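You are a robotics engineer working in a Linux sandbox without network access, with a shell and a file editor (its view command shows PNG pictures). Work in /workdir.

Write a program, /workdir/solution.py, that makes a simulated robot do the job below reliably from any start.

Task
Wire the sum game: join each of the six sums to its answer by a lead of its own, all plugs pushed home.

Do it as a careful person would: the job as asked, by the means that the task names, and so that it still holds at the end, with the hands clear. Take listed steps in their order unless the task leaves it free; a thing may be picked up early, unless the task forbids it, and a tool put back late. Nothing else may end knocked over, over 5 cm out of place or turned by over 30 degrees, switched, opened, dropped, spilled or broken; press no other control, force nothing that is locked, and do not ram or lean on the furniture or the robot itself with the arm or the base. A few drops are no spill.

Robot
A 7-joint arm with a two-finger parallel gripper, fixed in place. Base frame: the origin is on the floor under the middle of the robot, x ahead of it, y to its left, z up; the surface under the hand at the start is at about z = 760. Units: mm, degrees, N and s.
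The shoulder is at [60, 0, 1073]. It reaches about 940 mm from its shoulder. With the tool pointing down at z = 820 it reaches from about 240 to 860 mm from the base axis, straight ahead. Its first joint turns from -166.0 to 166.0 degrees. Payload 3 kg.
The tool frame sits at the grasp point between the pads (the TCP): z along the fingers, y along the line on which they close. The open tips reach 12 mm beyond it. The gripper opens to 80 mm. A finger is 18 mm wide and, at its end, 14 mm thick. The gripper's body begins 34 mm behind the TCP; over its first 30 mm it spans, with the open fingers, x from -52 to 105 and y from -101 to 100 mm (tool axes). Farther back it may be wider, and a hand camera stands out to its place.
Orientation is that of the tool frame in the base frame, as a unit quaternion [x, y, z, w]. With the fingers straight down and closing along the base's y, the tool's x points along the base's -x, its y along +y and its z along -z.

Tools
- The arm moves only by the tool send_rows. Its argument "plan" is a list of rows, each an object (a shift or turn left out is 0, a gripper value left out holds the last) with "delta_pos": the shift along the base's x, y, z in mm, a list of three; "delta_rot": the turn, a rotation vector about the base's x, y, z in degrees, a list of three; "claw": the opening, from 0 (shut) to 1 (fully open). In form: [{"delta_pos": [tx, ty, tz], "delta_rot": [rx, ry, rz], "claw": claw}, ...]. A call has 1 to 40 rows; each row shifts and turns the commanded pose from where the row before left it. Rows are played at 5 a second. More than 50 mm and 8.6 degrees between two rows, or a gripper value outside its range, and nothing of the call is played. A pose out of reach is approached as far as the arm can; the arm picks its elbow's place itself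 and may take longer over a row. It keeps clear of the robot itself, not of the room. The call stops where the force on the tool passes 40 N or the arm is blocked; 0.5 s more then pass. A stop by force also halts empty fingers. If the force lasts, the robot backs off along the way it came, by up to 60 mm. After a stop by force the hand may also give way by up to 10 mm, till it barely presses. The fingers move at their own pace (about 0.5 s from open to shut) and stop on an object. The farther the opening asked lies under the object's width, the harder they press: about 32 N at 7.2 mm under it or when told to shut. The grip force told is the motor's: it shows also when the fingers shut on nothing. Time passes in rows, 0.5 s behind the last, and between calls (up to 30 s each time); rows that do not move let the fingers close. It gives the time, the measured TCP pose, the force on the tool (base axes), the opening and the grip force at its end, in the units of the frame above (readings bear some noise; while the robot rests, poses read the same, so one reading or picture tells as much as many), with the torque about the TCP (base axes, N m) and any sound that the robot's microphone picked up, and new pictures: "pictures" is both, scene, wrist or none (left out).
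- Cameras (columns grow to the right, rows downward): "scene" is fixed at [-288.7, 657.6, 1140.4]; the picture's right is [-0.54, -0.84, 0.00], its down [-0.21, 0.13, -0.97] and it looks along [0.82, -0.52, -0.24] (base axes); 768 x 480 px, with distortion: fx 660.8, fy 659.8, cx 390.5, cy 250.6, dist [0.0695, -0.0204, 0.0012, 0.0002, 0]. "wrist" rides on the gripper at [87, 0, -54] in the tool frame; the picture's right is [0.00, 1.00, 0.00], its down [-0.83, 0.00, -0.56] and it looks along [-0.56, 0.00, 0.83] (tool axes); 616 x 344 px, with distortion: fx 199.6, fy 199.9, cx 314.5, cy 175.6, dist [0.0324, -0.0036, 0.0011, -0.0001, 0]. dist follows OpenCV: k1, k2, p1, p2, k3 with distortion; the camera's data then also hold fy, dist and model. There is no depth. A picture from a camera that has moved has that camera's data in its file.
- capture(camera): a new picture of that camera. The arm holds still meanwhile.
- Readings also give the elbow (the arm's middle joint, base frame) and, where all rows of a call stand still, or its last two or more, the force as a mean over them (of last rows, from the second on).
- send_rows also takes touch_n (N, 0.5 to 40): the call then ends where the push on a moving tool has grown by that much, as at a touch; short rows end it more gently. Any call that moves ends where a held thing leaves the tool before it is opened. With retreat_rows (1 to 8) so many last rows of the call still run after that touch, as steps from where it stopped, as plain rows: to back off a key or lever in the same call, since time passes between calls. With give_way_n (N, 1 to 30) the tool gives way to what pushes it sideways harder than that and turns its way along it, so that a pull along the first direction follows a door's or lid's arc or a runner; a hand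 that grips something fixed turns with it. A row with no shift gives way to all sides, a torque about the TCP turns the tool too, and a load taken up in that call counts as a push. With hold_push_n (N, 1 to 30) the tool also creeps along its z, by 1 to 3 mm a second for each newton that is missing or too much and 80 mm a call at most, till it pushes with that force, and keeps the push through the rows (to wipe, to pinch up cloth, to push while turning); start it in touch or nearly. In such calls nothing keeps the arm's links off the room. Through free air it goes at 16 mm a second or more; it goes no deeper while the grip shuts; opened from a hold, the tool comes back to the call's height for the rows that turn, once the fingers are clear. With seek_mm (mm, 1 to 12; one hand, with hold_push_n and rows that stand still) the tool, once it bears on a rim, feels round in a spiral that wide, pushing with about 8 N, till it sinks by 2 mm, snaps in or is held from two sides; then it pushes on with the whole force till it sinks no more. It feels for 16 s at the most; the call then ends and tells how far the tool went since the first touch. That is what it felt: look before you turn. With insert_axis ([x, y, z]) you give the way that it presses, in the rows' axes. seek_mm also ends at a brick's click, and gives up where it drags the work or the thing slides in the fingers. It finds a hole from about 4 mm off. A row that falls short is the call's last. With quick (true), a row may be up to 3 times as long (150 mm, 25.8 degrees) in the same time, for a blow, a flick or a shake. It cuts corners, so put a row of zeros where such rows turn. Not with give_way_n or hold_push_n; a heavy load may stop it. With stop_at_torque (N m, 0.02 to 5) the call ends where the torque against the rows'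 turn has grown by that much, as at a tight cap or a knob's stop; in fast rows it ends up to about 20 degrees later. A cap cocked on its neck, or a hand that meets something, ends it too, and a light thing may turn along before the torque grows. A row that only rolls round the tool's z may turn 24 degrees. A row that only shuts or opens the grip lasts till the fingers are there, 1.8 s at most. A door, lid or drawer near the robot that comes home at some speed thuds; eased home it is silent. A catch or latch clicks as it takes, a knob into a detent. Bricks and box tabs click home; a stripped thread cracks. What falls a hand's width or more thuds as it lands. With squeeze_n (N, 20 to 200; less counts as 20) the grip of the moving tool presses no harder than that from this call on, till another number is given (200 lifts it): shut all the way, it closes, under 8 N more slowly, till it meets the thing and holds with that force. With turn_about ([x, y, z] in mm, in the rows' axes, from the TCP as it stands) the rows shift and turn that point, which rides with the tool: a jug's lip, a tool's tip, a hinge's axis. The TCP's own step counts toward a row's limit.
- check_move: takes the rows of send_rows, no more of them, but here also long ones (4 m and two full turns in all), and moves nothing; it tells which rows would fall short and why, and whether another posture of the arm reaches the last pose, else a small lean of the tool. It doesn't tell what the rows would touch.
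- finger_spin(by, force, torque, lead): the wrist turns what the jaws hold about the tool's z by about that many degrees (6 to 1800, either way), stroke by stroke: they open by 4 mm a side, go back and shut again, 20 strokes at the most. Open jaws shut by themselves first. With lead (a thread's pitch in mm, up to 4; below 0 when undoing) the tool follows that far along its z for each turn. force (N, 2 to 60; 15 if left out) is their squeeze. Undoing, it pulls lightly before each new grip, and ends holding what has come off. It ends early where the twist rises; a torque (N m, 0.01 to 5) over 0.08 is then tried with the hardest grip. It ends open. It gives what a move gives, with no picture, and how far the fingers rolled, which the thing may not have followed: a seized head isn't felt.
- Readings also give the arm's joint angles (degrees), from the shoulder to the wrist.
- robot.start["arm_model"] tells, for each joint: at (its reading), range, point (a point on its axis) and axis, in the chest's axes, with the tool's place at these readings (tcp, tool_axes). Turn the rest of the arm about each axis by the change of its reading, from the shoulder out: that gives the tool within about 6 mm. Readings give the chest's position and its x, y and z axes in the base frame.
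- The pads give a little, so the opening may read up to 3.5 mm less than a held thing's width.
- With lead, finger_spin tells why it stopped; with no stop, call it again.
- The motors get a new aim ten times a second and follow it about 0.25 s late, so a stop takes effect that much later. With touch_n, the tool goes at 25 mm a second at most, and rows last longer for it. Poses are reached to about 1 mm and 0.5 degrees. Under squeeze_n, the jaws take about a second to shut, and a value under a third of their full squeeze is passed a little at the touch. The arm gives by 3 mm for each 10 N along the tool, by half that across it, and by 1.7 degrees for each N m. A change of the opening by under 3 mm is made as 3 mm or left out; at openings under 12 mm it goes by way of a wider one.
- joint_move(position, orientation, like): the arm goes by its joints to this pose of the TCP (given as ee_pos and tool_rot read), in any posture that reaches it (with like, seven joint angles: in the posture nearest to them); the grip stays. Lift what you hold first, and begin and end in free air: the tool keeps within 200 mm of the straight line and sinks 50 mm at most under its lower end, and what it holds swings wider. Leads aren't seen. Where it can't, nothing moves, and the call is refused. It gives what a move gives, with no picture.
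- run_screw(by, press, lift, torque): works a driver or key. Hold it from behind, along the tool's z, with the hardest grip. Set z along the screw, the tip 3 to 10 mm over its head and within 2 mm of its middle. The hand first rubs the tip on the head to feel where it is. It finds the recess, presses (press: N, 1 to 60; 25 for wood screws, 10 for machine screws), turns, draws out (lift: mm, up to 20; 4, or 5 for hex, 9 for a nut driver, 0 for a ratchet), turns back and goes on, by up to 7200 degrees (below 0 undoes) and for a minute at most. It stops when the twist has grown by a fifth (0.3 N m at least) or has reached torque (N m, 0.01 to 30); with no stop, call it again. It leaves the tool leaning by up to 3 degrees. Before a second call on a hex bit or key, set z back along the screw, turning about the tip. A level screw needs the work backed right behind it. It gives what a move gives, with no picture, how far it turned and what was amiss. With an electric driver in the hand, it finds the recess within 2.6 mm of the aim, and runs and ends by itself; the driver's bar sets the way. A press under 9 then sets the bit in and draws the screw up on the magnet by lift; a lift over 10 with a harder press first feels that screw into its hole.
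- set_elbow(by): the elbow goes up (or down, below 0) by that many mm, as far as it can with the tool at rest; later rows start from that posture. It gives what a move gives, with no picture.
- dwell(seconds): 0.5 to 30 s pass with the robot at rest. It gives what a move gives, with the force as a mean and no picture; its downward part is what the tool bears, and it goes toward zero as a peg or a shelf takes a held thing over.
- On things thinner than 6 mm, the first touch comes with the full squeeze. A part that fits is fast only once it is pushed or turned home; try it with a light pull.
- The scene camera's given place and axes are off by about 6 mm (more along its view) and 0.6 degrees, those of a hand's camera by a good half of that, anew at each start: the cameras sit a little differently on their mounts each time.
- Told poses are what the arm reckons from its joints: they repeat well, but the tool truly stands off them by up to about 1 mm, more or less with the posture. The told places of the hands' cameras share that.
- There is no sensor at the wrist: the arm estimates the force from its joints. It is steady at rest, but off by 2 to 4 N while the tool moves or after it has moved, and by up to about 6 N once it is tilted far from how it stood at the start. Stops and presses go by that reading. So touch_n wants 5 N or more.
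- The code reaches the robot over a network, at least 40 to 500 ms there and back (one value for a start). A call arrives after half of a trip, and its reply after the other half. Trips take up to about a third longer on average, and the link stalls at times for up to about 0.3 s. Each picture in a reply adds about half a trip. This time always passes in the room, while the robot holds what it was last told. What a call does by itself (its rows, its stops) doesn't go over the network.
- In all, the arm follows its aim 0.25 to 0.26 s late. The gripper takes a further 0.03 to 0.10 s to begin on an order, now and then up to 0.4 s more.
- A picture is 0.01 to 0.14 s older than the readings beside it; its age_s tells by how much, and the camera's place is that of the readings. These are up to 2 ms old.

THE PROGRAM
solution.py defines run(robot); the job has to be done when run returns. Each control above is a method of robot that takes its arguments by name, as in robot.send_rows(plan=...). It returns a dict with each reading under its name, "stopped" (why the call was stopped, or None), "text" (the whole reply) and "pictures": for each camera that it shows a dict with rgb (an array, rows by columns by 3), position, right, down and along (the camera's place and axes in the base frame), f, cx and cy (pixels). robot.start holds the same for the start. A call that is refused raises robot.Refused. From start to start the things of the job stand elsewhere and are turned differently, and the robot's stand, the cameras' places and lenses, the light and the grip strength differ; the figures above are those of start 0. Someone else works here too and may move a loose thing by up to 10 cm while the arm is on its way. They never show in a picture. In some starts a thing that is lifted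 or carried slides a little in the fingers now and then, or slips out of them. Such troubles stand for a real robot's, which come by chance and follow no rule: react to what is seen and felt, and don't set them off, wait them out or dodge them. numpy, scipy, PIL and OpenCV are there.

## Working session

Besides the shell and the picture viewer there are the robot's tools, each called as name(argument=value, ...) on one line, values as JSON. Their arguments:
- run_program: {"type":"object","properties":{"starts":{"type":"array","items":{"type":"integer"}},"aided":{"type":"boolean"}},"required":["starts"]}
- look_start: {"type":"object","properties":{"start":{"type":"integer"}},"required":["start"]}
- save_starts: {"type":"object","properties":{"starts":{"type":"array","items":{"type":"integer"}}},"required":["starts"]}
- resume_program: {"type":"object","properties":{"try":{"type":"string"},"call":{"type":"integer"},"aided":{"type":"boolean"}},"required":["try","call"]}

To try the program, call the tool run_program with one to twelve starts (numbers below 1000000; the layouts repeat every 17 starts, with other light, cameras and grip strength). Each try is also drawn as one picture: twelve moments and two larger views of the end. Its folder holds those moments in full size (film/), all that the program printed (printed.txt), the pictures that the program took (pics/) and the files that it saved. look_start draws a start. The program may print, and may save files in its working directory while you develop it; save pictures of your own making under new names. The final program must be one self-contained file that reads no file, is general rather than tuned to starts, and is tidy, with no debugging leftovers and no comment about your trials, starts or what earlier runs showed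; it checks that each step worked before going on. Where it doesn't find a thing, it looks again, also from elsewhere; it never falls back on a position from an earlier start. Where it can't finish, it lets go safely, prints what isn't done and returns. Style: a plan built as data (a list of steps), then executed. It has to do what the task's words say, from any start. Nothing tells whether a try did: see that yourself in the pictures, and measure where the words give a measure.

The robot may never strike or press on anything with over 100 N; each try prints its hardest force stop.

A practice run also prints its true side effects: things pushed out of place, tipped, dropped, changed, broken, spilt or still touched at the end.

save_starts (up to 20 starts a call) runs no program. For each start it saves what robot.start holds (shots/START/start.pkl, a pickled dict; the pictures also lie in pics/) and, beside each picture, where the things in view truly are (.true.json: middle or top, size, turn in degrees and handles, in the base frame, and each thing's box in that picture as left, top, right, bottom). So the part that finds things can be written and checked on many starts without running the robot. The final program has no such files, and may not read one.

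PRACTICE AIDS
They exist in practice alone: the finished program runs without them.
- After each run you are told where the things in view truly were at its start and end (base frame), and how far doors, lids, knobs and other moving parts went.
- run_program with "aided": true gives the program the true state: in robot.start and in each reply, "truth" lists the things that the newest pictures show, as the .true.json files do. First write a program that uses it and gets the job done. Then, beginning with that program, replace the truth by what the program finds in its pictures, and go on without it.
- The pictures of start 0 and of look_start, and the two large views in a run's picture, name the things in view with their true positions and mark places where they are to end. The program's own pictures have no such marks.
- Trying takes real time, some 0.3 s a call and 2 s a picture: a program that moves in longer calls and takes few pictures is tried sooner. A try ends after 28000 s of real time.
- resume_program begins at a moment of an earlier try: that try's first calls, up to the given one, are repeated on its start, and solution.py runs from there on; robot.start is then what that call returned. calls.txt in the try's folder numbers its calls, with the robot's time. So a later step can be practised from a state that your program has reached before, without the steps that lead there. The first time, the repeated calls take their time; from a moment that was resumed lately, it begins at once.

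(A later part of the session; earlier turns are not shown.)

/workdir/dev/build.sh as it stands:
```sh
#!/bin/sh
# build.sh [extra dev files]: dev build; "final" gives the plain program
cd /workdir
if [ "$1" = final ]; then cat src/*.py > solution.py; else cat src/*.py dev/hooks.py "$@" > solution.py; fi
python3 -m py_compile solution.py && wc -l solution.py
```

```bash
cd /workdir; cat dev/crop.py; sed -n 196,240p runs/032_start113/log.txt | cut -c1-150
```

```text
# crop.py out run cols scale box(x0,y0,x1,y1) n...
exec(open('/workdir/dev/off.py').read())
out,cols,sc=sys.argv[1],int(sys.argv[2]),float(sys.argv[3]); x0,y0,x1,y1=map(int,sys.argv[4].split(','))
T=[]; run=None
for a in sys.argv[5:]:
    if '_' in a: run=a; continue
    v=load(f'/workdir/runs/{run}/v{int(a):03d}.pkl'); t=cv2.resize(v.rgb[y0:y1,x0:x1],None,fx=sc,fy=sc,interpolation=cv2.INTER_CUBIC if sc>1 else cv2.INTER_AREA)
    cv2.putText(t,f"{run[9:]}:{a} {v.extra.get('tag','')}",(3,14),0,0.45,(255,255,255),1); T.append(t)
while len(T)%cols: T.append(T[0]*0)
save(out,np.vstack([np.hstack(T[i:i+cols]) for i in range(0,len(T),cols)]))
   #170 t323 n28 dz-130.0 p[417.3, 503.2, 865.2] F[-0.5, 2.1, -1.7] w80.0 q[52, 28, 2, 113, -2, 40, -79]   
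   #171 t326 n8 dz-44.9 p[417.1, 503.4, 820.5] F[-0.4, 1.7, -0.5] w80.0 q[52, 33, 2, 112, -2, 35, -79]   
   #172 t329 n11 dz-0.0 p[372.7, 459.2, 820.6] F[0.8, 3.5, -1.1] w80.0 q[54, 25, 2, 126, -2, 29, -78]   
   #173 t331 n6 dz34.9 p[373.1, 458.7, 855.6] F[-0.5, 1.6, -1.6] w80.0 q[54, 21, 2, 126, -2, 33, -78]   
   #175 pic v025
== back_off [Lead0[-0.  0.], 0] #175
   #176 t336 n1 dz-0.1 p[373.2, 459.0, 855.6] F[-0.5, 1.9, -1.4] w15.3 q[54, 21, 2, 126, -2, 33, -78]   
   #177 t337 n2 dz7.9 p[373.2, 458.0, 862.9] F[-0.4, 1.7, -2.3] w40.3 q[53, 20, 2, 126, -2, 34, -78]   
   #178 t339 n4 dz18.3 p[372.8, 459.0, 881.8] F[-0.3, 1.1, -3.0] w60.3 q[53, 18, 3, 126, -1, 36, -78]   
   #179 t341 n4 dz18.8 p[373.3, 458.1, 899.8] F[-0.3, 4.2, -3.3] w80.0 q[53, 15, 3, 126, -1, 39, -78]   
   #180 t342 n20 dz95.3 p[374.0, 458.7, 915.9] F[-0.3, 2.8, -2.9] w80.0 q[52, 14, 3, 126, -1, 41, -79] to4 stopped in row 5: the force on the tool cha
   #182 pic v026
   #183 t348 n12 dz-15.4 p[411.5, 496.8, 900.8] F[-0.3, 0.2, -2.3] w80.0 q[51, 23, 4, 114, -2, 43, -79]   
   #184 t353 n19 dz94.8 p[411.8, 496.6, 996.0] F[-0.4, 1.9, -4.1] w80.0 q[50, 15, 5, 111, -2, 55, -79] to4  
   #186 pic v027
   #188 pic v028
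  > follow_box 5.38
   #189 t361 n16 dz-38.0 p[425.6, 489.0, 957.8] F[4.1, 2.3, -0.2] w80.0 q[58, 26, -6, 98, 5, 72, 5]   
   #191 pic v029
  > follow_box 0.24
   #192 t367 n17 dz-92.2 p[421.5, 499.0, 865.3] F[-1.2, 1.9, -0.2] w80.0 q[71, 29, -18, 112, 13, 41, 90]   
   #193 t370 n8 dz-44.9 p[421.4, 499.0, 820.9] F[-0.8, 0.2, 0.5] w80.0 q[70, 34, -16, 112, 15, 36, 89]   
   #194 t373 n12 dz-0.2 p[371.2, 450.0, 820.6] F[1.6, 3.6, -1.2] w80.0 q[73, 25, -16, 127, 14, 29, 90]   
   #195 t375 n6 dz34.9 p[370.6, 450.1, 855.4] F[2.0, 1.5, -3.9] w80.0 q[74, 21, -18, 128, 12, 33, 92]   
   #197 pic v030
== back_off [Lead0[-0.  0.], 0] #197
   #198 t380 n1 dz0.0 p[371.1, 450.4, 855.3] F[1.5, 1.3, -3.5] w14.9 q[74, 21, -18, 128, 12, 33, 92]   
   #199 t381 n2 dz8.1 p[371.3, 449.6, 863.6] F[1.2, 2.8, -2.9] w39.9 q[74, 20, -18, 128, 11, 34, 93]   
   #200 t383 n3 dz17.9 p[371.2, 450.3, 881.8] F[1.0, 1.1, -3.0] w60.1 q[75, 17, -19, 128, 9, 36, 94]   
   #201 t384 n4 dz18.8 p[371.3, 450.1, 900.4] F[0.4, 1.5, -2.0] w80.0 q[75, 15, -20, 128, 8, 38, 95]   
   #202 t386 n20 dz95.0 p[371.0, 450.4, 915.6] F[-0.2, 1.7, -3.1] w80.0 q[75, 13, -20, 127, 7, 40, 96] to4 stopped in row 5: the force on the tool cha
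   #204 pic v031
   #205 t392 n12 dz-15.1 p[332.9, 410.7, 900.3] F[-0.5, 3.2, -2.8] w80.0 q[76, 7, -19, 138, 4, 35, 98]   
   #206 t394 n20 dz95.1 p[333.6, 411.6, 923.4] F[0.6, 2.5, -2.5] w80.0 q[76, 4, -19, 138, 2, 39, 100] to4 stopped in row 7: the force on the tool chan
   #208 pic v032
   #209 t400 n18 dz-22.9 p[409.8, 489.4, 901.2] F[-0.1, 1.5, -1.9] w80.0 q[70, 23, -16, 116, 9, 43, 94]   
   #210 t405 n19 dz94.6 p[409.5, 489.4, 995.6] F[0.8, 2.3, -2.2] w80.0 q[70, 14, -17, 112, 5, 54, 96] to4  
   #212 pic v033
   #214 pic v034
  > follow_box 2.25
   #215 t413 n16 dz-38.0 p[423.6, 489.1, 958.1] F[0.9, 0.2, -0.3] w80.0 q[59, 26, -7, 97, 5, 72, 5]   
   #217 pic v035
  > follow_box 0.35
   #218 t416 n2 dz0.0 p[423.5, 489.1, 958.0] F[0.8, 0.3, -0.2] w80.0 q[59, 26, -7, 97, 5, 72, 5]   
   #219 t418 n1 dz0.0 p[423.5, 489.1, 958.0] F[0.9, 0.3, -0.3] w80.0 q[59, 26, -7, 97, 5, 72, 5]   
```

```bash
cd /workdir; python3 dev/crop.py v/a.png 3 0.9 0,0,616,344 032_start113 25 26 27 31 32 33; ls v/a.png
```

```text
v/a.png
```

View /workdir/v/a.png

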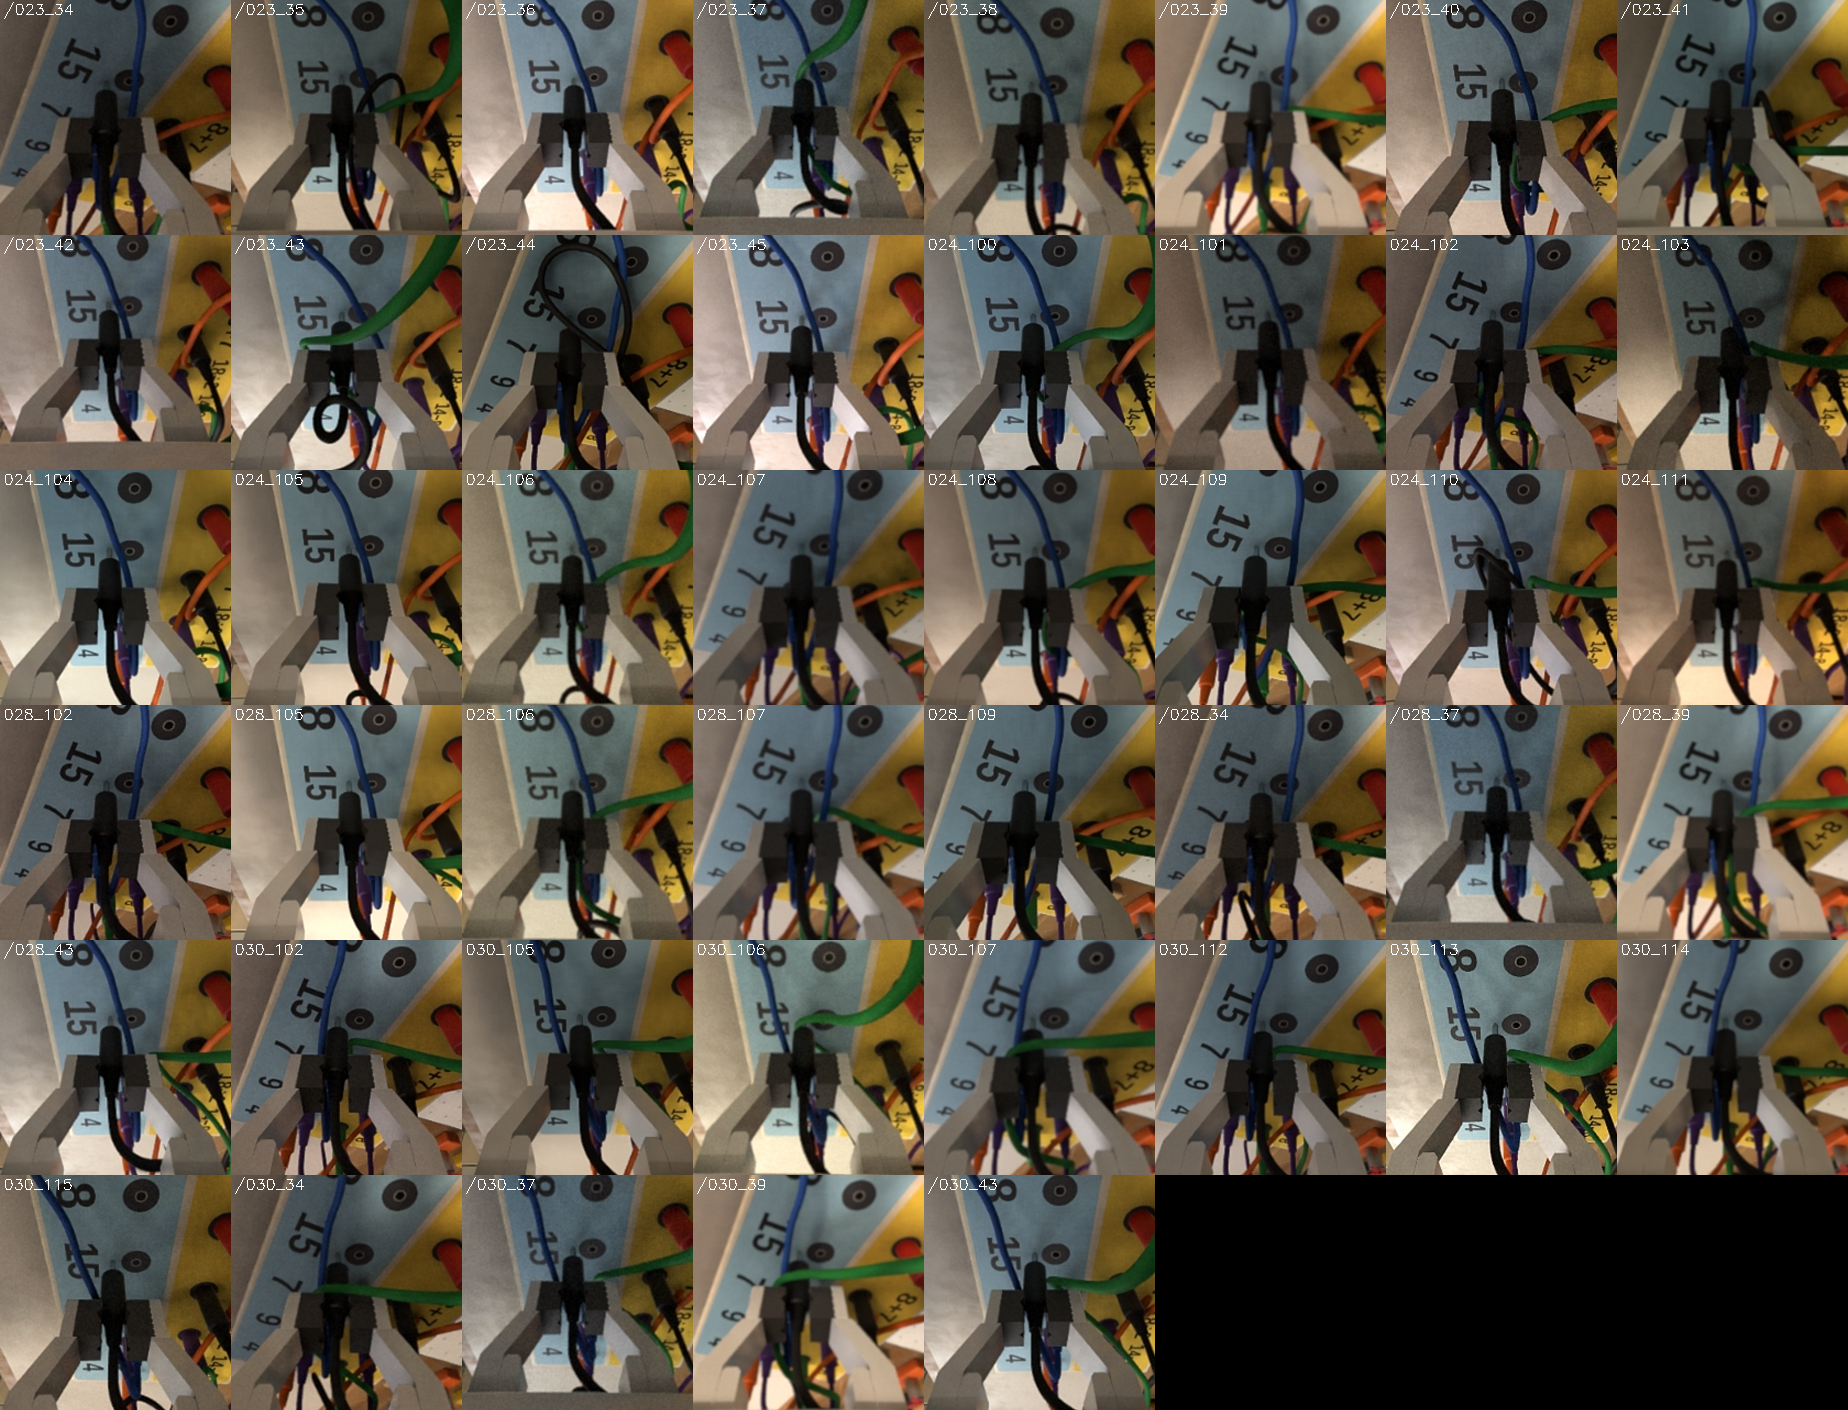

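```bash
cd /workdir; grep -n "def save" -A3 dev/off.py dev/lib0.py; python3 dev/crop.py hook 3 0.9 0,0,616,344 032_start113 25 26 27 31 32 33; ls -lt v | head -4
```

```text
dev/off.py:20:def save(name, im): cv2.imwrite(f'/workdir/v/{name}.png', np.clip(im, 0, 255).astype(np.uint8)[..., ::-1] if im.ndim == 3 else np.clip(im, 0, 255).astype(np.uint8))
total 28204
-rw-r--r-- 1 agent agent 1768565 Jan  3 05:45 hook.png
-rw-r--r-- 1 agent agent 3962885 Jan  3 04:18 a.png
-rw-r--r-- 1 agent agent 3110215 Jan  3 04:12 b.png
```

View /workdir/v/hook.png

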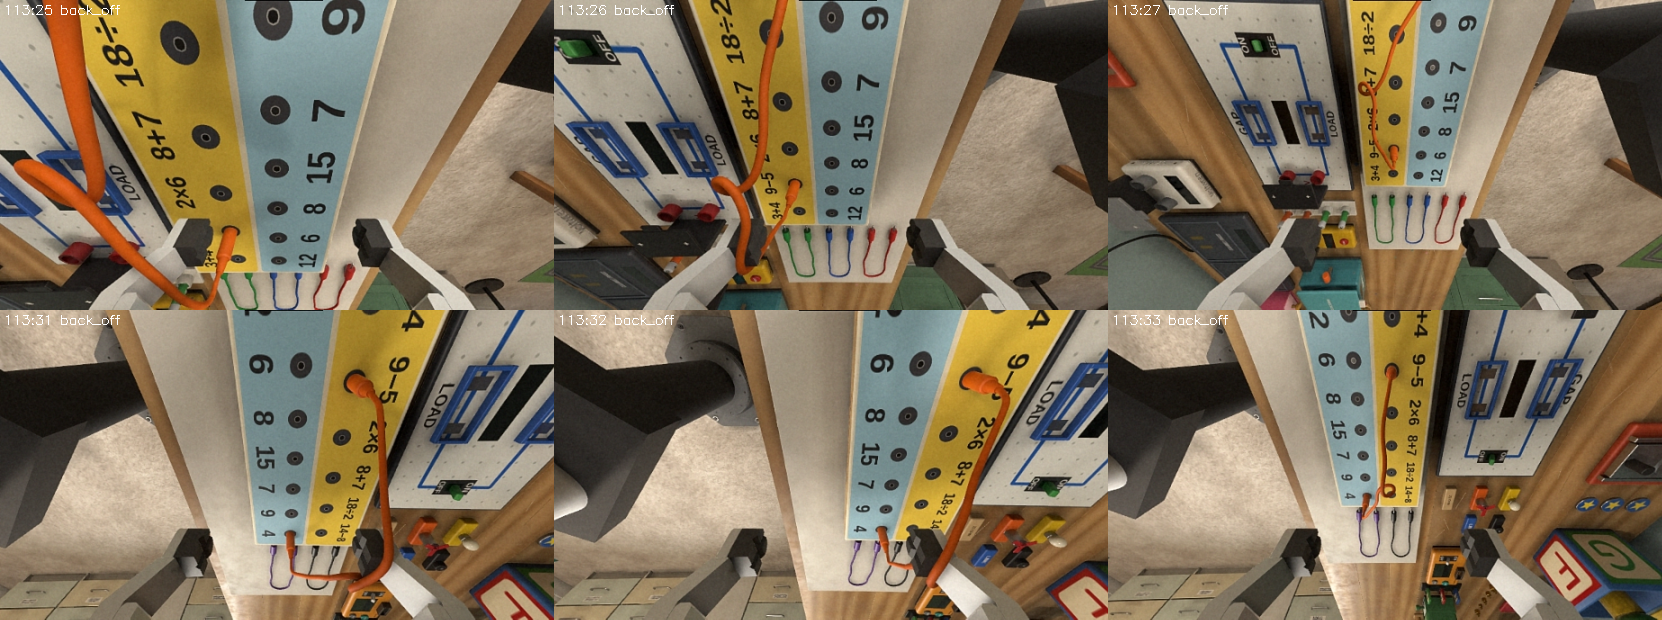

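```bash
cd /workdir; dev/build.sh
```

```text
1699 solution.py
```

run_program(starts=[202,206,209,211,107,212,213,214,215,216,217,218])

```text
start 202: the program ran to its end; ended at 1463 s after 886 calls; force stops 0; side effects: none; picture: runs/033_start202/film.png
truly, at the start (base frame, mm): red lead middle [101.0, 688.0, 772.0]; red plug middle [158.0, 604.0, 775.0], turned 121.0 degrees; red plug middle [185.0, 631.0, 775.0], turned -143.0 degrees; blue lead middle [155.0, 741.0, 772.0]; blue plug middle [212.0, 658.0, 775.0], turned -160.0 degrees; blue plug middle [239.0, 685.0, 775.0], turned 152.0 degrees; green lead middle [209.0, 795.0, 772.0]; green plug middle [266.0, 712.0, 775.0], turned 57.0 degrees; green plug middle [292.0, 739.0, 775.0], turned -145.0 degrees; orange lead middle [546.0, 243.0, 772.0]; orange plug middle [463.0, 299.0, 775.0], turned -160.0 degrees; orange plug middle [490.0, 326.0, 775.0], turned 56.0 degrees; purple lead middle [600.0, 296.0, 772.0]; purple plug middle [517.0, 353.0, 775.0], turned -159.0 degrees; purple plug middle [543.0, 380.0, 775.0], turned 56.0 degrees; black lead middle [654.0, 350.0, 772.0]
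truly, at the end (base frame, mm): red lead middle [325.0, 597.0, 840.0]; red plug middle [262.0, 582.0, 816.0], turned -52.0 degrees; red plug middle [365.0, 541.0, 816.0], turned 93.0 degrees; blue lead middle [306.0, 543.0, 834.0]; blue plug middle [296.0, 610.0, 816.0], turned -59.0 degrees; blue plug middle [381.0, 463.0, 816.0], turned 33.0 degrees; green lead middle [354.0, 469.0, 850.0]; green plug middle [292.0, 552.0, 816.0], turned -57.0 degrees; green plug middle [468.0, 437.0, 816.0], turned 5.0 degrees; orange lead middle [405.0, 502.0, 841.0]; orange plug middle [440.0, 403.0, 816.0], turned -43.0 degrees; orange plug middle [331.0, 575.0, 816.0], turned -158.0 degrees; purple lead middle [465.0, 430.0, 835.0]; purple plug middle [410.0, 433.0, 816.0], turned -25.0 degrees; purple plug middle [434.0, 471.0, 816.0], turned 147.0 degrees; black lead middle [416.0, 459.0, 859.0]
the first plug for 8+7=15: the plug is not where it was seen
All sums are joined to their answers.

start 206: the program ran to its end; ended at 1561 s after 875 calls; force stops 0; side effects: none; picture: runs/033_start206/film.png
truly, at the start (base frame, mm): red lead middle [50.0, 584.0, 772.0]; red plug middle [108.0, 501.0, 775.0], turned 150.0 degrees; red plug middle [135.0, 528.0, 775.0], turned -144.0 degrees; blue lead middle [104.0, 639.0, 772.0]; blue plug middle [161.0, 556.0, 775.0], turned -157.0 degrees; blue plug middle [188.0, 583.0, 775.0], turned 127.0 degrees; green lead middle [157.0, 693.0, 772.0]; green plug middle [215.0, 610.0, 775.0], turned 61.0 degrees; green plug middle [241.0, 637.0, 775.0], turned -146.0 degrees; orange lead middle [499.0, 143.0, 772.0]; orange plug middle [415.0, 199.0, 775.0], turned -168.0 degrees; orange plug middle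 [442.0, 226.0, 775.0], turned 58.0 degrees; purple lead middle [553.0, 197.0, 772.0]; purple plug middle [469.0, 253.0, 775.0], turned -168.0 degrees; purple plug middle [495.0, 280.0, 775.0], turned 58.0 degrees; black lead middle [606.0, 251.0, 772.0]
truly, at the end (base frame, mm): red lead middle [327.0, 543.0, 839.0]; red plug middle [264.0, 529.0, 816.0], turned -54.0 degrees; red plug middle [367.0, 487.0, 816.0], turned 95.0 degrees; blue lead middle [308.0, 484.0, 837.0]; blue plug middle [298.0, 557.0, 816.0], turned -65.0 degrees; blue plug middle [382.0, 409.0, 816.0], turned 64.0 degrees; green lead middle [399.0, 463.0, 885.0]; green plug middle [294.0, 499.0, 816.0], turned -41.0 degrees; green plug middle [470.0, 382.0, 816.0], turned 5.0 degrees; orange lead middle [407.0, 452.0, 843.0]; orange plug middle [441.0, 349.0, 816.0], turned -47.0 degrees; orange plug middle [333.0, 522.0, 816.0], turned 178.0 degrees; purple lead middle [467.0, 379.0, 843.0]; purple plug middle [411.0, 379.0, 816.0], turned -22.0 degrees; purple plug middle [435.0, 417.0, 816.0], turned 127.0 degrees; black lead middle [374.0, 431.0, 839.0]
All sums are joined to their answers.

start 209: the program ran to its end; ended at 1454 s after 920 calls; force stops 0; side effects: none; picture: runs/033_start209/film.png
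truly, at the start (base frame, mm): red lead middle [508.0, 565.0, 772.0]; red plug middle [489.0, 466.0, 775.0], turned 76.0 degrees; red plug middle [527.0, 466.0, 775.0], turned 172.0 degrees; blue lead middle [583.0, 565.0, 772.0]; blue plug middle [565.0, 466.0, 775.0], turned 155.0 degrees; blue plug middle [603.0, 466.0, 775.0], turned 107.0 degrees; green lead middle [660.0, 565.0, 772.0]; green plug middle [641.0, 466.0, 775.0], turned 12.0 degrees; green plug middle [679.0, 466.0, 775.0], turned 170.0 degrees; orange lead middle [508.0, -65.0, 772.0]; orange plug middle [489.0, 35.0, 775.0], turned 155.0 degrees; orange plug middle [527.0, 35.0, 775.0], turned 11.0 degrees; purple lead middle [584.0, -65.0, 772.0]; purple plug middle [565.0, 35.0, 775.0], turned 156.0 degrees; purple plug middle [603.0, 35.0, 775.0], turned 11.0 degrees; black lead middle [660.0, -64.0, 772.0]
truly, at the end (base frame, mm): red lead middle [671.0, 335.0, 840.0]; red plug middle [620.0, 374.0, 816.0], turned -96.0 degrees; red plug middle [654.0, 269.0, 816.0], turned 46.0 degrees; blue lead middle [615.0, 316.0, 836.0]; blue plug middle [663.0, 366.0, 816.0], turned -122.0 degrees; blue plug middle [604.0, 207.0, 816.0], turned 12.0 degrees; green lead middle [629.0, 230.0, 844.0]; green plug middle [616.0, 332.0, 816.0], turned -1.0 degrees; green plug middle [640.0, 122.0, 816.0], turned -28.0 degrees; orange lead middle [651.0, 213.0, 841.0]; orange plug middle [596.0, 123.0, 816.0], turned -80.0 degrees; orange plug middle [659.0, 317.0, 816.0], turned 149.0 degrees; purple lead middle [663.0, 182.0, 837.0]; purple plug middle [600.0, 165.0, 816.0], turned -61.0 degrees; purple plug middle [644.0, 171.0, 816.0], turned 119.0 degrees; black lead middle [627.0, 192.0,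 857.0]
the first plug for 8+7=15: the plug is not where it was seen
All sums are joined to their answers.

start 211: the program ran to its end; ended at 1489 s after 858 calls; force stops 0; side effects: none; picture: runs/033_start211/film.png
truly, at the start (base frame, mm): red lead middle [-5.0, 652.0, 772.0]; red plug middle [52.0, 569.0, 775.0], turned 121.0 degrees; red plug middle [79.0, 596.0, 775.0], turned -143.0 degrees; blue lead middle [49.0, 706.0, 772.0]; blue plug middle [106.0, 623.0, 775.0], turned -160.0 degrees; blue plug middle [133.0, 649.0, 775.0], turned 152.0 degrees; green lead middle [102.0, 760.0, 772.0]; green plug middle [159.0, 676.0, 775.0], turned 57.0 degrees; green plug middle [186.0, 703.0, 775.0], turned -145.0 degrees; orange lead middle [440.0, 207.0, 772.0]; orange plug middle [357.0, 264.0, 775.0], turned -160.0 degrees; orange plug middle [384.0, 291.0, 775.0], turned 56.0 degrees; purple lead middle [494.0, 261.0, 772.0]; purple plug middle [411.0, 318.0, 775.0], turned -159.0 degrees; purple plug middle [437.0, 345.0, 775.0], turned 56.0 degrees; black lead middle [548.0, 315.0, 772.0]
truly, at the end (base frame, mm): red lead middle [278.0, 612.0, 841.0]; red plug middle [210.0, 597.0, 816.0], turned -65.0 degrees; red plug middle [311.0, 553.0, 816.0], turned 74.0 degrees; blue lead middle [249.0, 555.0, 834.0]; blue plug middle [244.0, 624.0, 816.0], turned -69.0 degrees; blue plug middle [325.0, 474.0, 816.0], turned 63.0 degrees; green lead middle [324.0, 508.0, 867.0]; green plug middle [238.0, 566.0, 816.0], turned -40.0 degrees; green plug middle [412.0, 445.0, 816.0], turned 5.0 degrees; orange lead middle [349.0, 513.0, 841.0]; orange plug middle [382.0, 412.0, 816.0], turned -46.0 degrees; orange plug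 middle [278.0, 588.0, 816.0], turned -160.0 degrees; purple lead middle [410.0, 444.0, 842.0]; purple plug middle [353.0, 443.0, 816.0], turned -12.0 degrees; purple plug middle [378.0, 481.0, 816.0], turned 136.0 degrees; black lead middle [351.0, 494.0, 851.0]
All sums are joined to their answers.

start 107: the program ran to its end; ended at 1567 s after 989 calls; force stops 0; side effects: none; picture: runs/033_start107/film.png
truly, at the start (base frame, mm): red lead middle [508.0, 565.0, 772.0]; red plug middle [489.0, 466.0, 775.0], turned 76.0 degrees; red plug middle [527.0, 466.0, 775.0], turned 172.0 degrees; blue lead middle [583.0, 565.0, 772.0]; blue plug middle [565.0, 466.0, 775.0], turned 155.0 degrees; blue plug middle [603.0, 466.0, 775.0], turned 107.0 degrees; green lead middle [660.0, 565.0, 772.0]; green plug middle [641.0, 466.0, 775.0], turned 12.0 degrees; green plug middle [679.0, 466.0, 775.0], turned 170.0 degrees; orange lead middle [508.0, -65.0, 772.0]; orange plug middle [489.0, 35.0, 775.0], turned 155.0 degrees; orange plug middle [527.0, 35.0, 775.0], turned 11.0 degrees; purple lead middle [584.0, -65.0, 772.0]; purple plug middle [565.0, 35.0, 775.0], turned 156.0 degrees; purple plug middle [603.0, 35.0, 775.0], turned 11.0 degrees; black lead middle [660.0, -64.0, 772.0]
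truly, at the end (base frame, mm): red lead middle [674.0, 335.0, 840.0]; red plug middle [621.0, 375.0, 816.0], turned -111.0 degrees; red plug middle [654.0, 270.0, 816.0], turned 45.0 degrees; blue lead middle [618.0, 319.0, 837.0]; blue plug middle [664.0, 368.0, 816.0], turned -123.0 degrees; blue plug middle [604.0, 208.0, 816.0], turned 62.0 degrees; green lead middle [661.0, 567.0, 772.0]; green plug middle [658.0, 471.0, 775.0], turned 141.0 degrees; green plug middle [679.0, 466.0, 775.0], turned 138.0 degrees; orange lead middle [651.0, 213.0, 844.0]; orange plug middle [596.0, 125.0, 816.0], turned -83.0 degrees; orange plug middle [659.0, 319.0, 816.0], turned 146.0 degrees; purple lead middle [664.0, 176.0, 837.0]; purple plug middle [600.0, 167.0, 816.0], turned -76.0 degrees; purple plug middle [645.0, 173.0, 816.0], turned 117.0 degrees; black lead middle [619.0, 195.0, 850.0]
the first plug for 14-8=6: no plug of the lead is seen where it can be taken
the first plug for 14-8=6: no plug of the lead is seen where it can be taken
the first plug for 14-8=6: no plug of the lead is seen where it can be taken
the first plug for 14-8=6: no plug of the lead is seen where it can be taken
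the first plug for 8+7=15: the plug is not where it was seen
the first plug for 14-8=6: no plug of the lead is seen where it can be taken
the first plug for 14-8=6: no plug of the lead is seen where it can be taken
the first plug for 14-8=6: no plug of the lead is seen where it can be taken
the first plug for 14-8=6: no plug of the lead is seen where it can be taken
the first plug for 14-8=6: no plug of the lead is seen where it can be taken
the first plug for 14-8=6: no plug of the lead is seen where it can be taken
the first plug for 14-8=6: no plug of the lead is seen where it can be taken
the first plug for 14-8=6: no plug of the lead is seen where it can be taken
Not done: the first plug for 14-8=6, the second plug for 14-8=6.

start 212: the program ran to its end; ended at 1413 s after 911 calls; force stops 0; side effects: none; picture: runs/033_start212/film.png
truly, at the start (base frame, mm): red lead middle [101.0, 688.0, 772.0]; red plug middle [158.0, 604.0, 775.0], turned 121.0 degrees; red plug middle [185.0, 631.0, 775.0], turned -143.0 degrees; blue lead middle [155.0, 741.0, 772.0]; blue plug middle [212.0, 658.0, 775.0], turned -160.0 degrees; blue plug middle [239.0, 685.0, 775.0], turned 152.0 degrees; green lead middle [209.0, 795.0, 772.0]; green plug middle [266.0, 712.0, 775.0], turned 57.0 degrees; green plug middle [292.0, 739.0, 775.0], turned -145.0 degrees; orange lead middle [546.0, 243.0, 772.0]; orange plug middle [463.0, 299.0, 775.0], turned -160.0 degrees; orange plug middle [490.0, 326.0, 775.0], turned 56.0 degrees; purple lead middle [600.0, 296.0, 772.0]; purple plug middle [517.0, 353.0, 775.0], turned -159.0 degrees; purple plug middle [543.0, 380.0, 775.0], turned 56.0 degrees; black lead middle [654.0, 350.0, 772.0]
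truly, at the end (base frame, mm): red lead middle [389.0, 650.0, 841.0]; red plug middle [326.0, 632.0, 816.0], turned -57.0 degrees; red plug middle [429.0, 594.0, 816.0], turned 98.0 degrees; blue lead middle [370.0, 594.0, 832.0]; blue plug middle [358.0, 662.0, 816.0], turned -62.0 degrees; blue plug middle [446.0, 516.0, 816.0], turned 81.0 degrees; green lead middle [463.0, 560.0, 868.0]; green plug middle [356.0, 603.0, 816.0], turned -55.0 degrees; green plug middle [535.0, 492.0, 816.0], turned 1.0 degrees; orange lead middle [475.0, 567.0, 856.0]; orange plug middle [507.0, 458.0, 816.0], turned -40.0 degrees; orange plug middle [394.0, 628.0, 816.0], turned -157.0 degrees; purple lead middle [534.0, 479.0, 849.0]; purple plug middle [477.0, 487.0, 816.0], turned -23.0 degrees; purple plug middle [500.0, 526.0, 816.0], turned -111.0 degrees; black lead middle [436.0, 539.0, 855.0]
the second plug for 8+7=15: the plug does not stand straight in the fingers
All sums are joined to their answers.

start 213: the program ran to its end; ended at 1595 s after 895 calls; force stops 0; side effects: none; picture: runs/033_start213/film.png
truly, at the start (base frame, mm): red lead middle [508.0, 465.0, 772.0]; red plug middle [489.0, 366.0, 775.0], turned 76.0 degrees; red plug middle [527.0, 366.0, 775.0], turned 172.0 degrees; blue lead middle [584.0, 465.0, 772.0]; blue plug middle [565.0, 366.0, 775.0], turned 155.0 degrees; blue plug middle [603.0, 366.0, 775.0], turned 107.0 degrees; green lead middle [660.0, 465.0, 772.0]; green plug middle [641.0, 366.0, 775.0], turned 12.0 degrees; green plug middle [679.0, 366.0, 775.0], turned 170.0 degrees; orange lead middle [508.0, -165.0, 772.0]; orange plug middle [489.0, -66.0, 775.0], turned 155.0 degrees; orange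 plug middle [527.0, -66.0, 775.0], turned 11.0 degrees; purple lead middle [584.0, -165.0, 772.0]; purple plug middle [565.0, -66.0, 775.0], turned 156.0 degrees; purple plug middle [603.0, -66.0, 775.0], turned 11.0 degrees; black lead middle [660.0, -165.0, 772.0]
truly, at the end (base frame, mm): red lead middle [675.0, 234.0, 842.0]; red plug middle [617.0, 273.0, 816.0], turned -100.0 degrees; red plug middle [655.0, 169.0, 816.0], turned 27.0 degrees; blue lead middle [616.0, 216.0, 833.0]; blue plug middle [661.0, 267.0, 816.0], turned -103.0 degrees; blue plug middle [607.0, 105.0, 816.0], turned 47.0 degrees; green lead middle [654.0, 133.0, 865.0]; green plug middle [615.0, 231.0, 816.0], turned -90.0 degrees; green plug middle [646.0, 22.0, 816.0], turned -46.0 degrees; orange lead middle [656.0, 115.0, 844.0]; orange plug middle [602.0, 22.0, 816.0], turned -92.0 degrees; orange plug middle [658.0, 218.0, 816.0], turned 151.0 degrees; purple lead middle [644.0, 20.0, 844.0]; purple plug middle [605.0, 64.0, 816.0], turned -63.0 degrees; purple plug middle [649.0, 71.0, 816.0], turned 92.0 degrees; black lead middle [636.0, 136.0, 866.0]
All sums are joined to their answers.

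start 214: the program ran to its end; ended at 1456 s after 907 calls; force stops 0; side effects: none; picture: runs/033_start214/film.png
truly, at the start (base frame, mm): red lead middle [508.0, 565.0, 772.0]; red plug middle [489.0, 466.0, 775.0], turned 76.0 degrees; red plug middle [527.0, 466.0, 775.0], turned 172.0 degrees; blue lead middle [583.0, 565.0, 772.0]; blue plug middle [565.0, 466.0, 775.0], turned 155.0 degrees; blue plug middle [603.0, 466.0, 775.0], turned 107.0 degrees; green lead middle [660.0, 565.0, 772.0]; green plug middle [641.0, 466.0, 775.0], turned 12.0 degrees; green plug middle [679.0, 466.0, 775.0], turned 170.0 degrees; orange lead middle [508.0, -65.0, 772.0]; orange plug middle [489.0, 35.0, 775.0], turned 155.0 degrees; orange plug middle [527.0, 35.0, 775.0], turned 11.0 degrees; purple lead middle [584.0, -65.0, 772.0]; purple plug middle [565.0, 35.0, 775.0], turned 156.0 degrees; purple plug middle [603.0, 35.0, 775.0], turned 11.0 degrees; black lead middle [660.0, -64.0, 772.0]
truly, at the end (base frame, mm): red lead middle [671.0, 335.0, 840.0]; red plug middle [618.0, 374.0, 816.0], turned -94.0 degrees; red plug middle [653.0, 269.0, 816.0], turned 45.0 degrees; blue lead middle [613.0, 316.0, 834.0]; blue plug middle [662.0, 367.0, 816.0], turned -119.0 degrees; blue plug middle [603.0, 207.0, 816.0], turned 12.0 degrees; green lead middle [622.0, 235.0, 841.0]; green plug middle [614.0, 333.0, 816.0], turned -15.0 degrees; green plug middle [639.0, 123.0, 816.0], turned -30.0 degrees; orange lead middle [651.0, 212.0, 844.0]; orange plug middle [595.0, 123.0, 816.0], turned -96.0 degrees; orange plug middle [657.0, 318.0, 816.0], turned 150.0 degrees; purple lead middle [668.0, 167.0, 847.0]; purple plug middle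 [599.0, 165.0, 816.0], turned -79.0 degrees; purple plug middle [644.0, 172.0, 816.0], turned 101.0 degrees; black lead middle [666.0, 219.0, 864.0]
All sums are joined to their answers.

start 215: the program ran to its end; ended at 1712 s after 869 calls; force stops 0; side effects: none; picture: runs/033_start215/film.png
truly, at the start (base frame, mm): red lead middle [101.0, 617.0, 772.0]; red plug middle [158.0, 534.0, 775.0], turned 121.0 degrees; red plug middle [185.0, 560.0, 775.0], turned -143.0 degrees; blue lead middle [155.0, 671.0, 772.0]; blue plug middle [212.0, 587.0, 775.0], turned -160.0 degrees; blue plug middle [239.0, 614.0, 775.0], turned 152.0 degrees; green lead middle [209.0, 725.0, 772.0]; green plug middle [266.0, 641.0, 775.0], turned 57.0 degrees; green plug middle [292.0, 668.0, 775.0], turned -145.0 degrees; orange lead middle [546.0, 172.0, 772.0]; orange plug middle [463.0, 229.0, 775.0], turned -160.0 degrees; orange plug middle [490.0, 256.0, 775.0], turned 56.0 degrees; purple lead middle [600.0, 226.0, 772.0]; purple plug middle [517.0, 282.0, 775.0], turned -159.0 degrees; purple plug middle [543.0, 309.0, 775.0], turned 56.0 degrees; black lead middle [654.0, 280.0, 772.0]
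truly, at the end (base frame, mm): red lead middle [373.0, 572.0, 839.0]; red plug middle [311.0, 557.0, 816.0], turned -44.0 degrees; red plug middle [413.0, 516.0, 816.0], turned 98.0 degrees; blue lead middle [355.0, 519.0, 832.0]; blue plug middle [344.0, 585.0, 816.0], turned -67.0 degrees; blue plug middle [429.0, 438.0, 816.0], turned 43.0 degrees; green lead middle [448.0, 495.0, 884.0]; green plug middle [340.0, 527.0, 816.0], turned -55.0 degrees; green plug middle [517.0, 412.0, 816.0], turned 4.0 degrees; orange lead middle [455.0, 480.0, 844.0]; orange plug middle [488.0, 378.0, 816.0], turned -41.0 degrees; orange plug middle [379.0, 551.0, 816.0], turned 178.0 degrees; purple lead middle [520.0, 414.0, 846.0]; purple plug middle [459.0, 408.0, 816.0], turned -23.0 degrees; purple plug middle [483.0, 447.0, 816.0], turned 139.0 degrees; black lead middle [464.0, 466.0, 862.0]
the first plug for 8+7=15: the plug is not where it was seen
All sums are joined to their answers.

start 216: the program ran to its end; ended at 1420 s after 937 calls; force stops 0; side effects: none; picture: runs/033_start216/film.png
truly, at the start (base frame, mm): red lead middle [-5.0, 652.0, 772.0]; red plug middle [52.0, 569.0, 775.0], turned 121.0 degrees; red plug middle [79.0, 596.0, 775.0], turned -143.0 degrees; blue lead middle [49.0, 706.0, 772.0]; blue plug middle [106.0, 623.0, 775.0], turned -160.0 degrees; blue plug middle [133.0, 649.0, 775.0], turned 152.0 degrees; green lead middle [102.0, 760.0, 772.0]; green plug middle [159.0, 676.0, 775.0], turned 57.0 degrees; green plug middle [186.0, 703.0, 775.0], turned -145.0 degrees; orange lead middle [440.0, 207.0, 772.0]; orange plug middle [357.0, 264.0, 775.0], turned -160.0 degrees; orange plug middle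 [384.0, 291.0, 775.0], turned 56.0 degrees; purple lead middle [494.0, 261.0, 772.0]; purple plug middle [411.0, 318.0, 775.0], turned -159.0 degrees; purple plug middle [437.0, 345.0, 775.0], turned 56.0 degrees; black lead middle [548.0, 315.0, 772.0]
truly, at the end (base frame, mm): red lead middle [277.0, 611.0, 841.0]; red plug middle [212.0, 596.0, 816.0], turned -55.0 degrees; red plug middle [314.0, 553.0, 816.0], turned 96.0 degrees; blue lead middle [253.0, 556.0, 833.0]; blue plug middle [247.0, 624.0, 816.0], turned -64.0 degrees; blue plug middle [328.0, 475.0, 816.0], turned 77.0 degrees; green lead middle [345.0, 524.0, 879.0]; green plug middle [241.0, 566.0, 816.0], turned -42.0 degrees; green plug middle [416.0, 447.0, 816.0], turned 3.0 degrees; orange lead middle [354.0, 518.0, 845.0]; orange plug middle [386.0, 414.0, 816.0], turned -40.0 degrees; orange plug middle [280.0, 589.0, 816.0], turned -163.0 degrees; purple lead middle [414.0, 444.0, 845.0]; purple plug middle [357.0, 444.0, 816.0], turned -12.0 degrees; purple plug middle [382.0, 482.0, 816.0], turned 139.0 degrees; black lead middle [331.0, 522.0, 858.0]
All sums are joined to their answers.

start 217: the program ran to its end; ended at 1549 s after 919 calls; force stops 0; side effects: qz green lead is still touched; picture: runs/033_start217/film.png
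truly, at the start (base frame, mm): red lead middle [101.0, 688.0, 772.0]; red plug middle [158.0, 604.0, 775.0], turned 121.0 degrees; red plug middle [185.0, 631.0, 775.0], turned -143.0 degrees; blue lead middle [155.0, 741.0, 772.0]; blue plug middle [212.0, 658.0, 775.0], turned -160.0 degrees; blue plug middle [239.0, 685.0, 775.0], turned 152.0 degrees; green lead middle [209.0, 795.0, 772.0]; green plug middle [266.0, 712.0, 775.0], turned 57.0 degrees; green plug middle [292.0, 739.0, 775.0], turned -145.0 degrees; orange lead middle [546.0, 243.0, 772.0]; orange plug middle [463.0, 299.0, 775.0], turned -160.0 degrees; orange plug middle [490.0, 326.0, 775.0], turned 56.0 degrees; purple lead middle [600.0, 296.0, 772.0]; purple plug middle [517.0, 353.0, 775.0], turned -159.0 degrees; purple plug middle [543.0, 380.0, 775.0], turned 56.0 degrees; black lead middle [654.0, 350.0, 772.0]
truly, at the end (base frame, mm): red lead middle [379.0, 603.0, 852.0]; red plug middle [349.0, 545.0, 840.0], turned -6.0 degrees; red plug middle [446.0, 596.0, 826.0], turned 147.0 degrees; blue lead middle [406.0, 556.0, 853.0]; blue plug middle [348.0, 588.0, 832.0], turned -19.0 degrees; blue plug middle [516.0, 558.0, 828.0], turned 115.0 degrees; green lead middle [486.0, 587.0, 909.0]; green plug middle [391.0, 549.0, 838.0], turned -16.0 degrees; green plug middle [591.0, 608.0, 817.0], turned 57.0 degrees; orange lead middle [500.0, 609.0, 852.0]; orange plug middle [599.0, 565.0, 823.0], turned 5.0 degrees; orange plug middle [397.0, 592.0, 829.0], turned -109.0 degrees; purple lead middle [594.0, 606.0, 838.0]; purple plug middle [557.0, 562.0, 826.0], turned 39.0 degrees; purple plug middle [543.0, 604.0, 819.0], turned 169.0 degrees; black lead middle [511.0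, 584.0, 865.0]
the second plug for 8+7=15: a cord hangs on the hand
checking the plugs: the box is not to be seen
checking the plugs: the box is not to be seen
checking the plugs: the box is not to be seen
Not done: the last look at the plugs.

start 218: the program ran to its end; ended at 1351 s after 854 calls; force stops 2, the hardest at 45 N; side effects: none; picture: runs/033_start218/film.png
truly, at the start (base frame, mm): red lead middle [-5.0, 652.0, 772.0]; red plug middle [52.0, 569.0, 775.0], turned 121.0 degrees; red plug middle [79.0, 596.0, 775.0], turned -143.0 degrees; blue lead middle [49.0, 706.0, 772.0]; blue plug middle [106.0, 623.0, 775.0], turned -160.0 degrees; blue plug middle [133.0, 650.0, 775.0], turned 152.0 degrees; green lead middle [102.0, 760.0, 772.0]; green plug middle [159.0, 676.0, 775.0], turned 57.0 degrees; green plug middle [186.0, 703.0, 775.0], turned -145.0 degrees; orange lead middle [440.0, 207.0, 772.0]; orange plug middle [357.0, 264.0, 775.0], turned -160.0 degrees; orange plug middle [384.0, 291.0, 775.0], turned 56.0 degrees; purple lead middle [494.0, 261.0, 772.0]; purple plug middle [411.0, 318.0, 775.0], turned -159.0 degrees; purple plug middle [437.0, 345.0, 775.0], turned 56.0 degrees; black lead middle [548.0, 315.0, 772.0]
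truly, at the end (base frame, mm): red lead middle [278.0, 608.0, 843.0]; red plug middle [210.0, 596.0, 816.0], turned -64.0 degrees; red plug middle [309.0, 548.0, 816.0], turned 71.0 degrees; blue lead middle [250.0, 553.0, 834.0]; blue plug middle [245.0, 622.0, 816.0], turned -70.0 degrees; blue plug middle [319.0, 469.0, 816.0], turned 90.0 degrees; green lead middle [332.0, 516.0, 871.0]; green plug middle [237.0, 565.0, 816.0], turned -44.0 degrees; green plug middle [405.0, 437.0, 816.0], turned 0.0 degrees; orange lead middle [347.0, 511.0, 842.0]; orange plug middle [374.0, 405.0, 816.0], turned -46.0 degrees; orange plug middle [277.0, 585.0, 816.0], turned -165.0 degrees; purple lead middle [403.0, 433.0, 841.0]; purple plug middle [346.0, 437.0, 816.0], turned -19.0 degrees; purple plug middle [373.0, 474.0, 816.0], turned 137.0 degrees; black lead middle [312.0, 490.0, 841.0]
All sums are joined to their answers.
```

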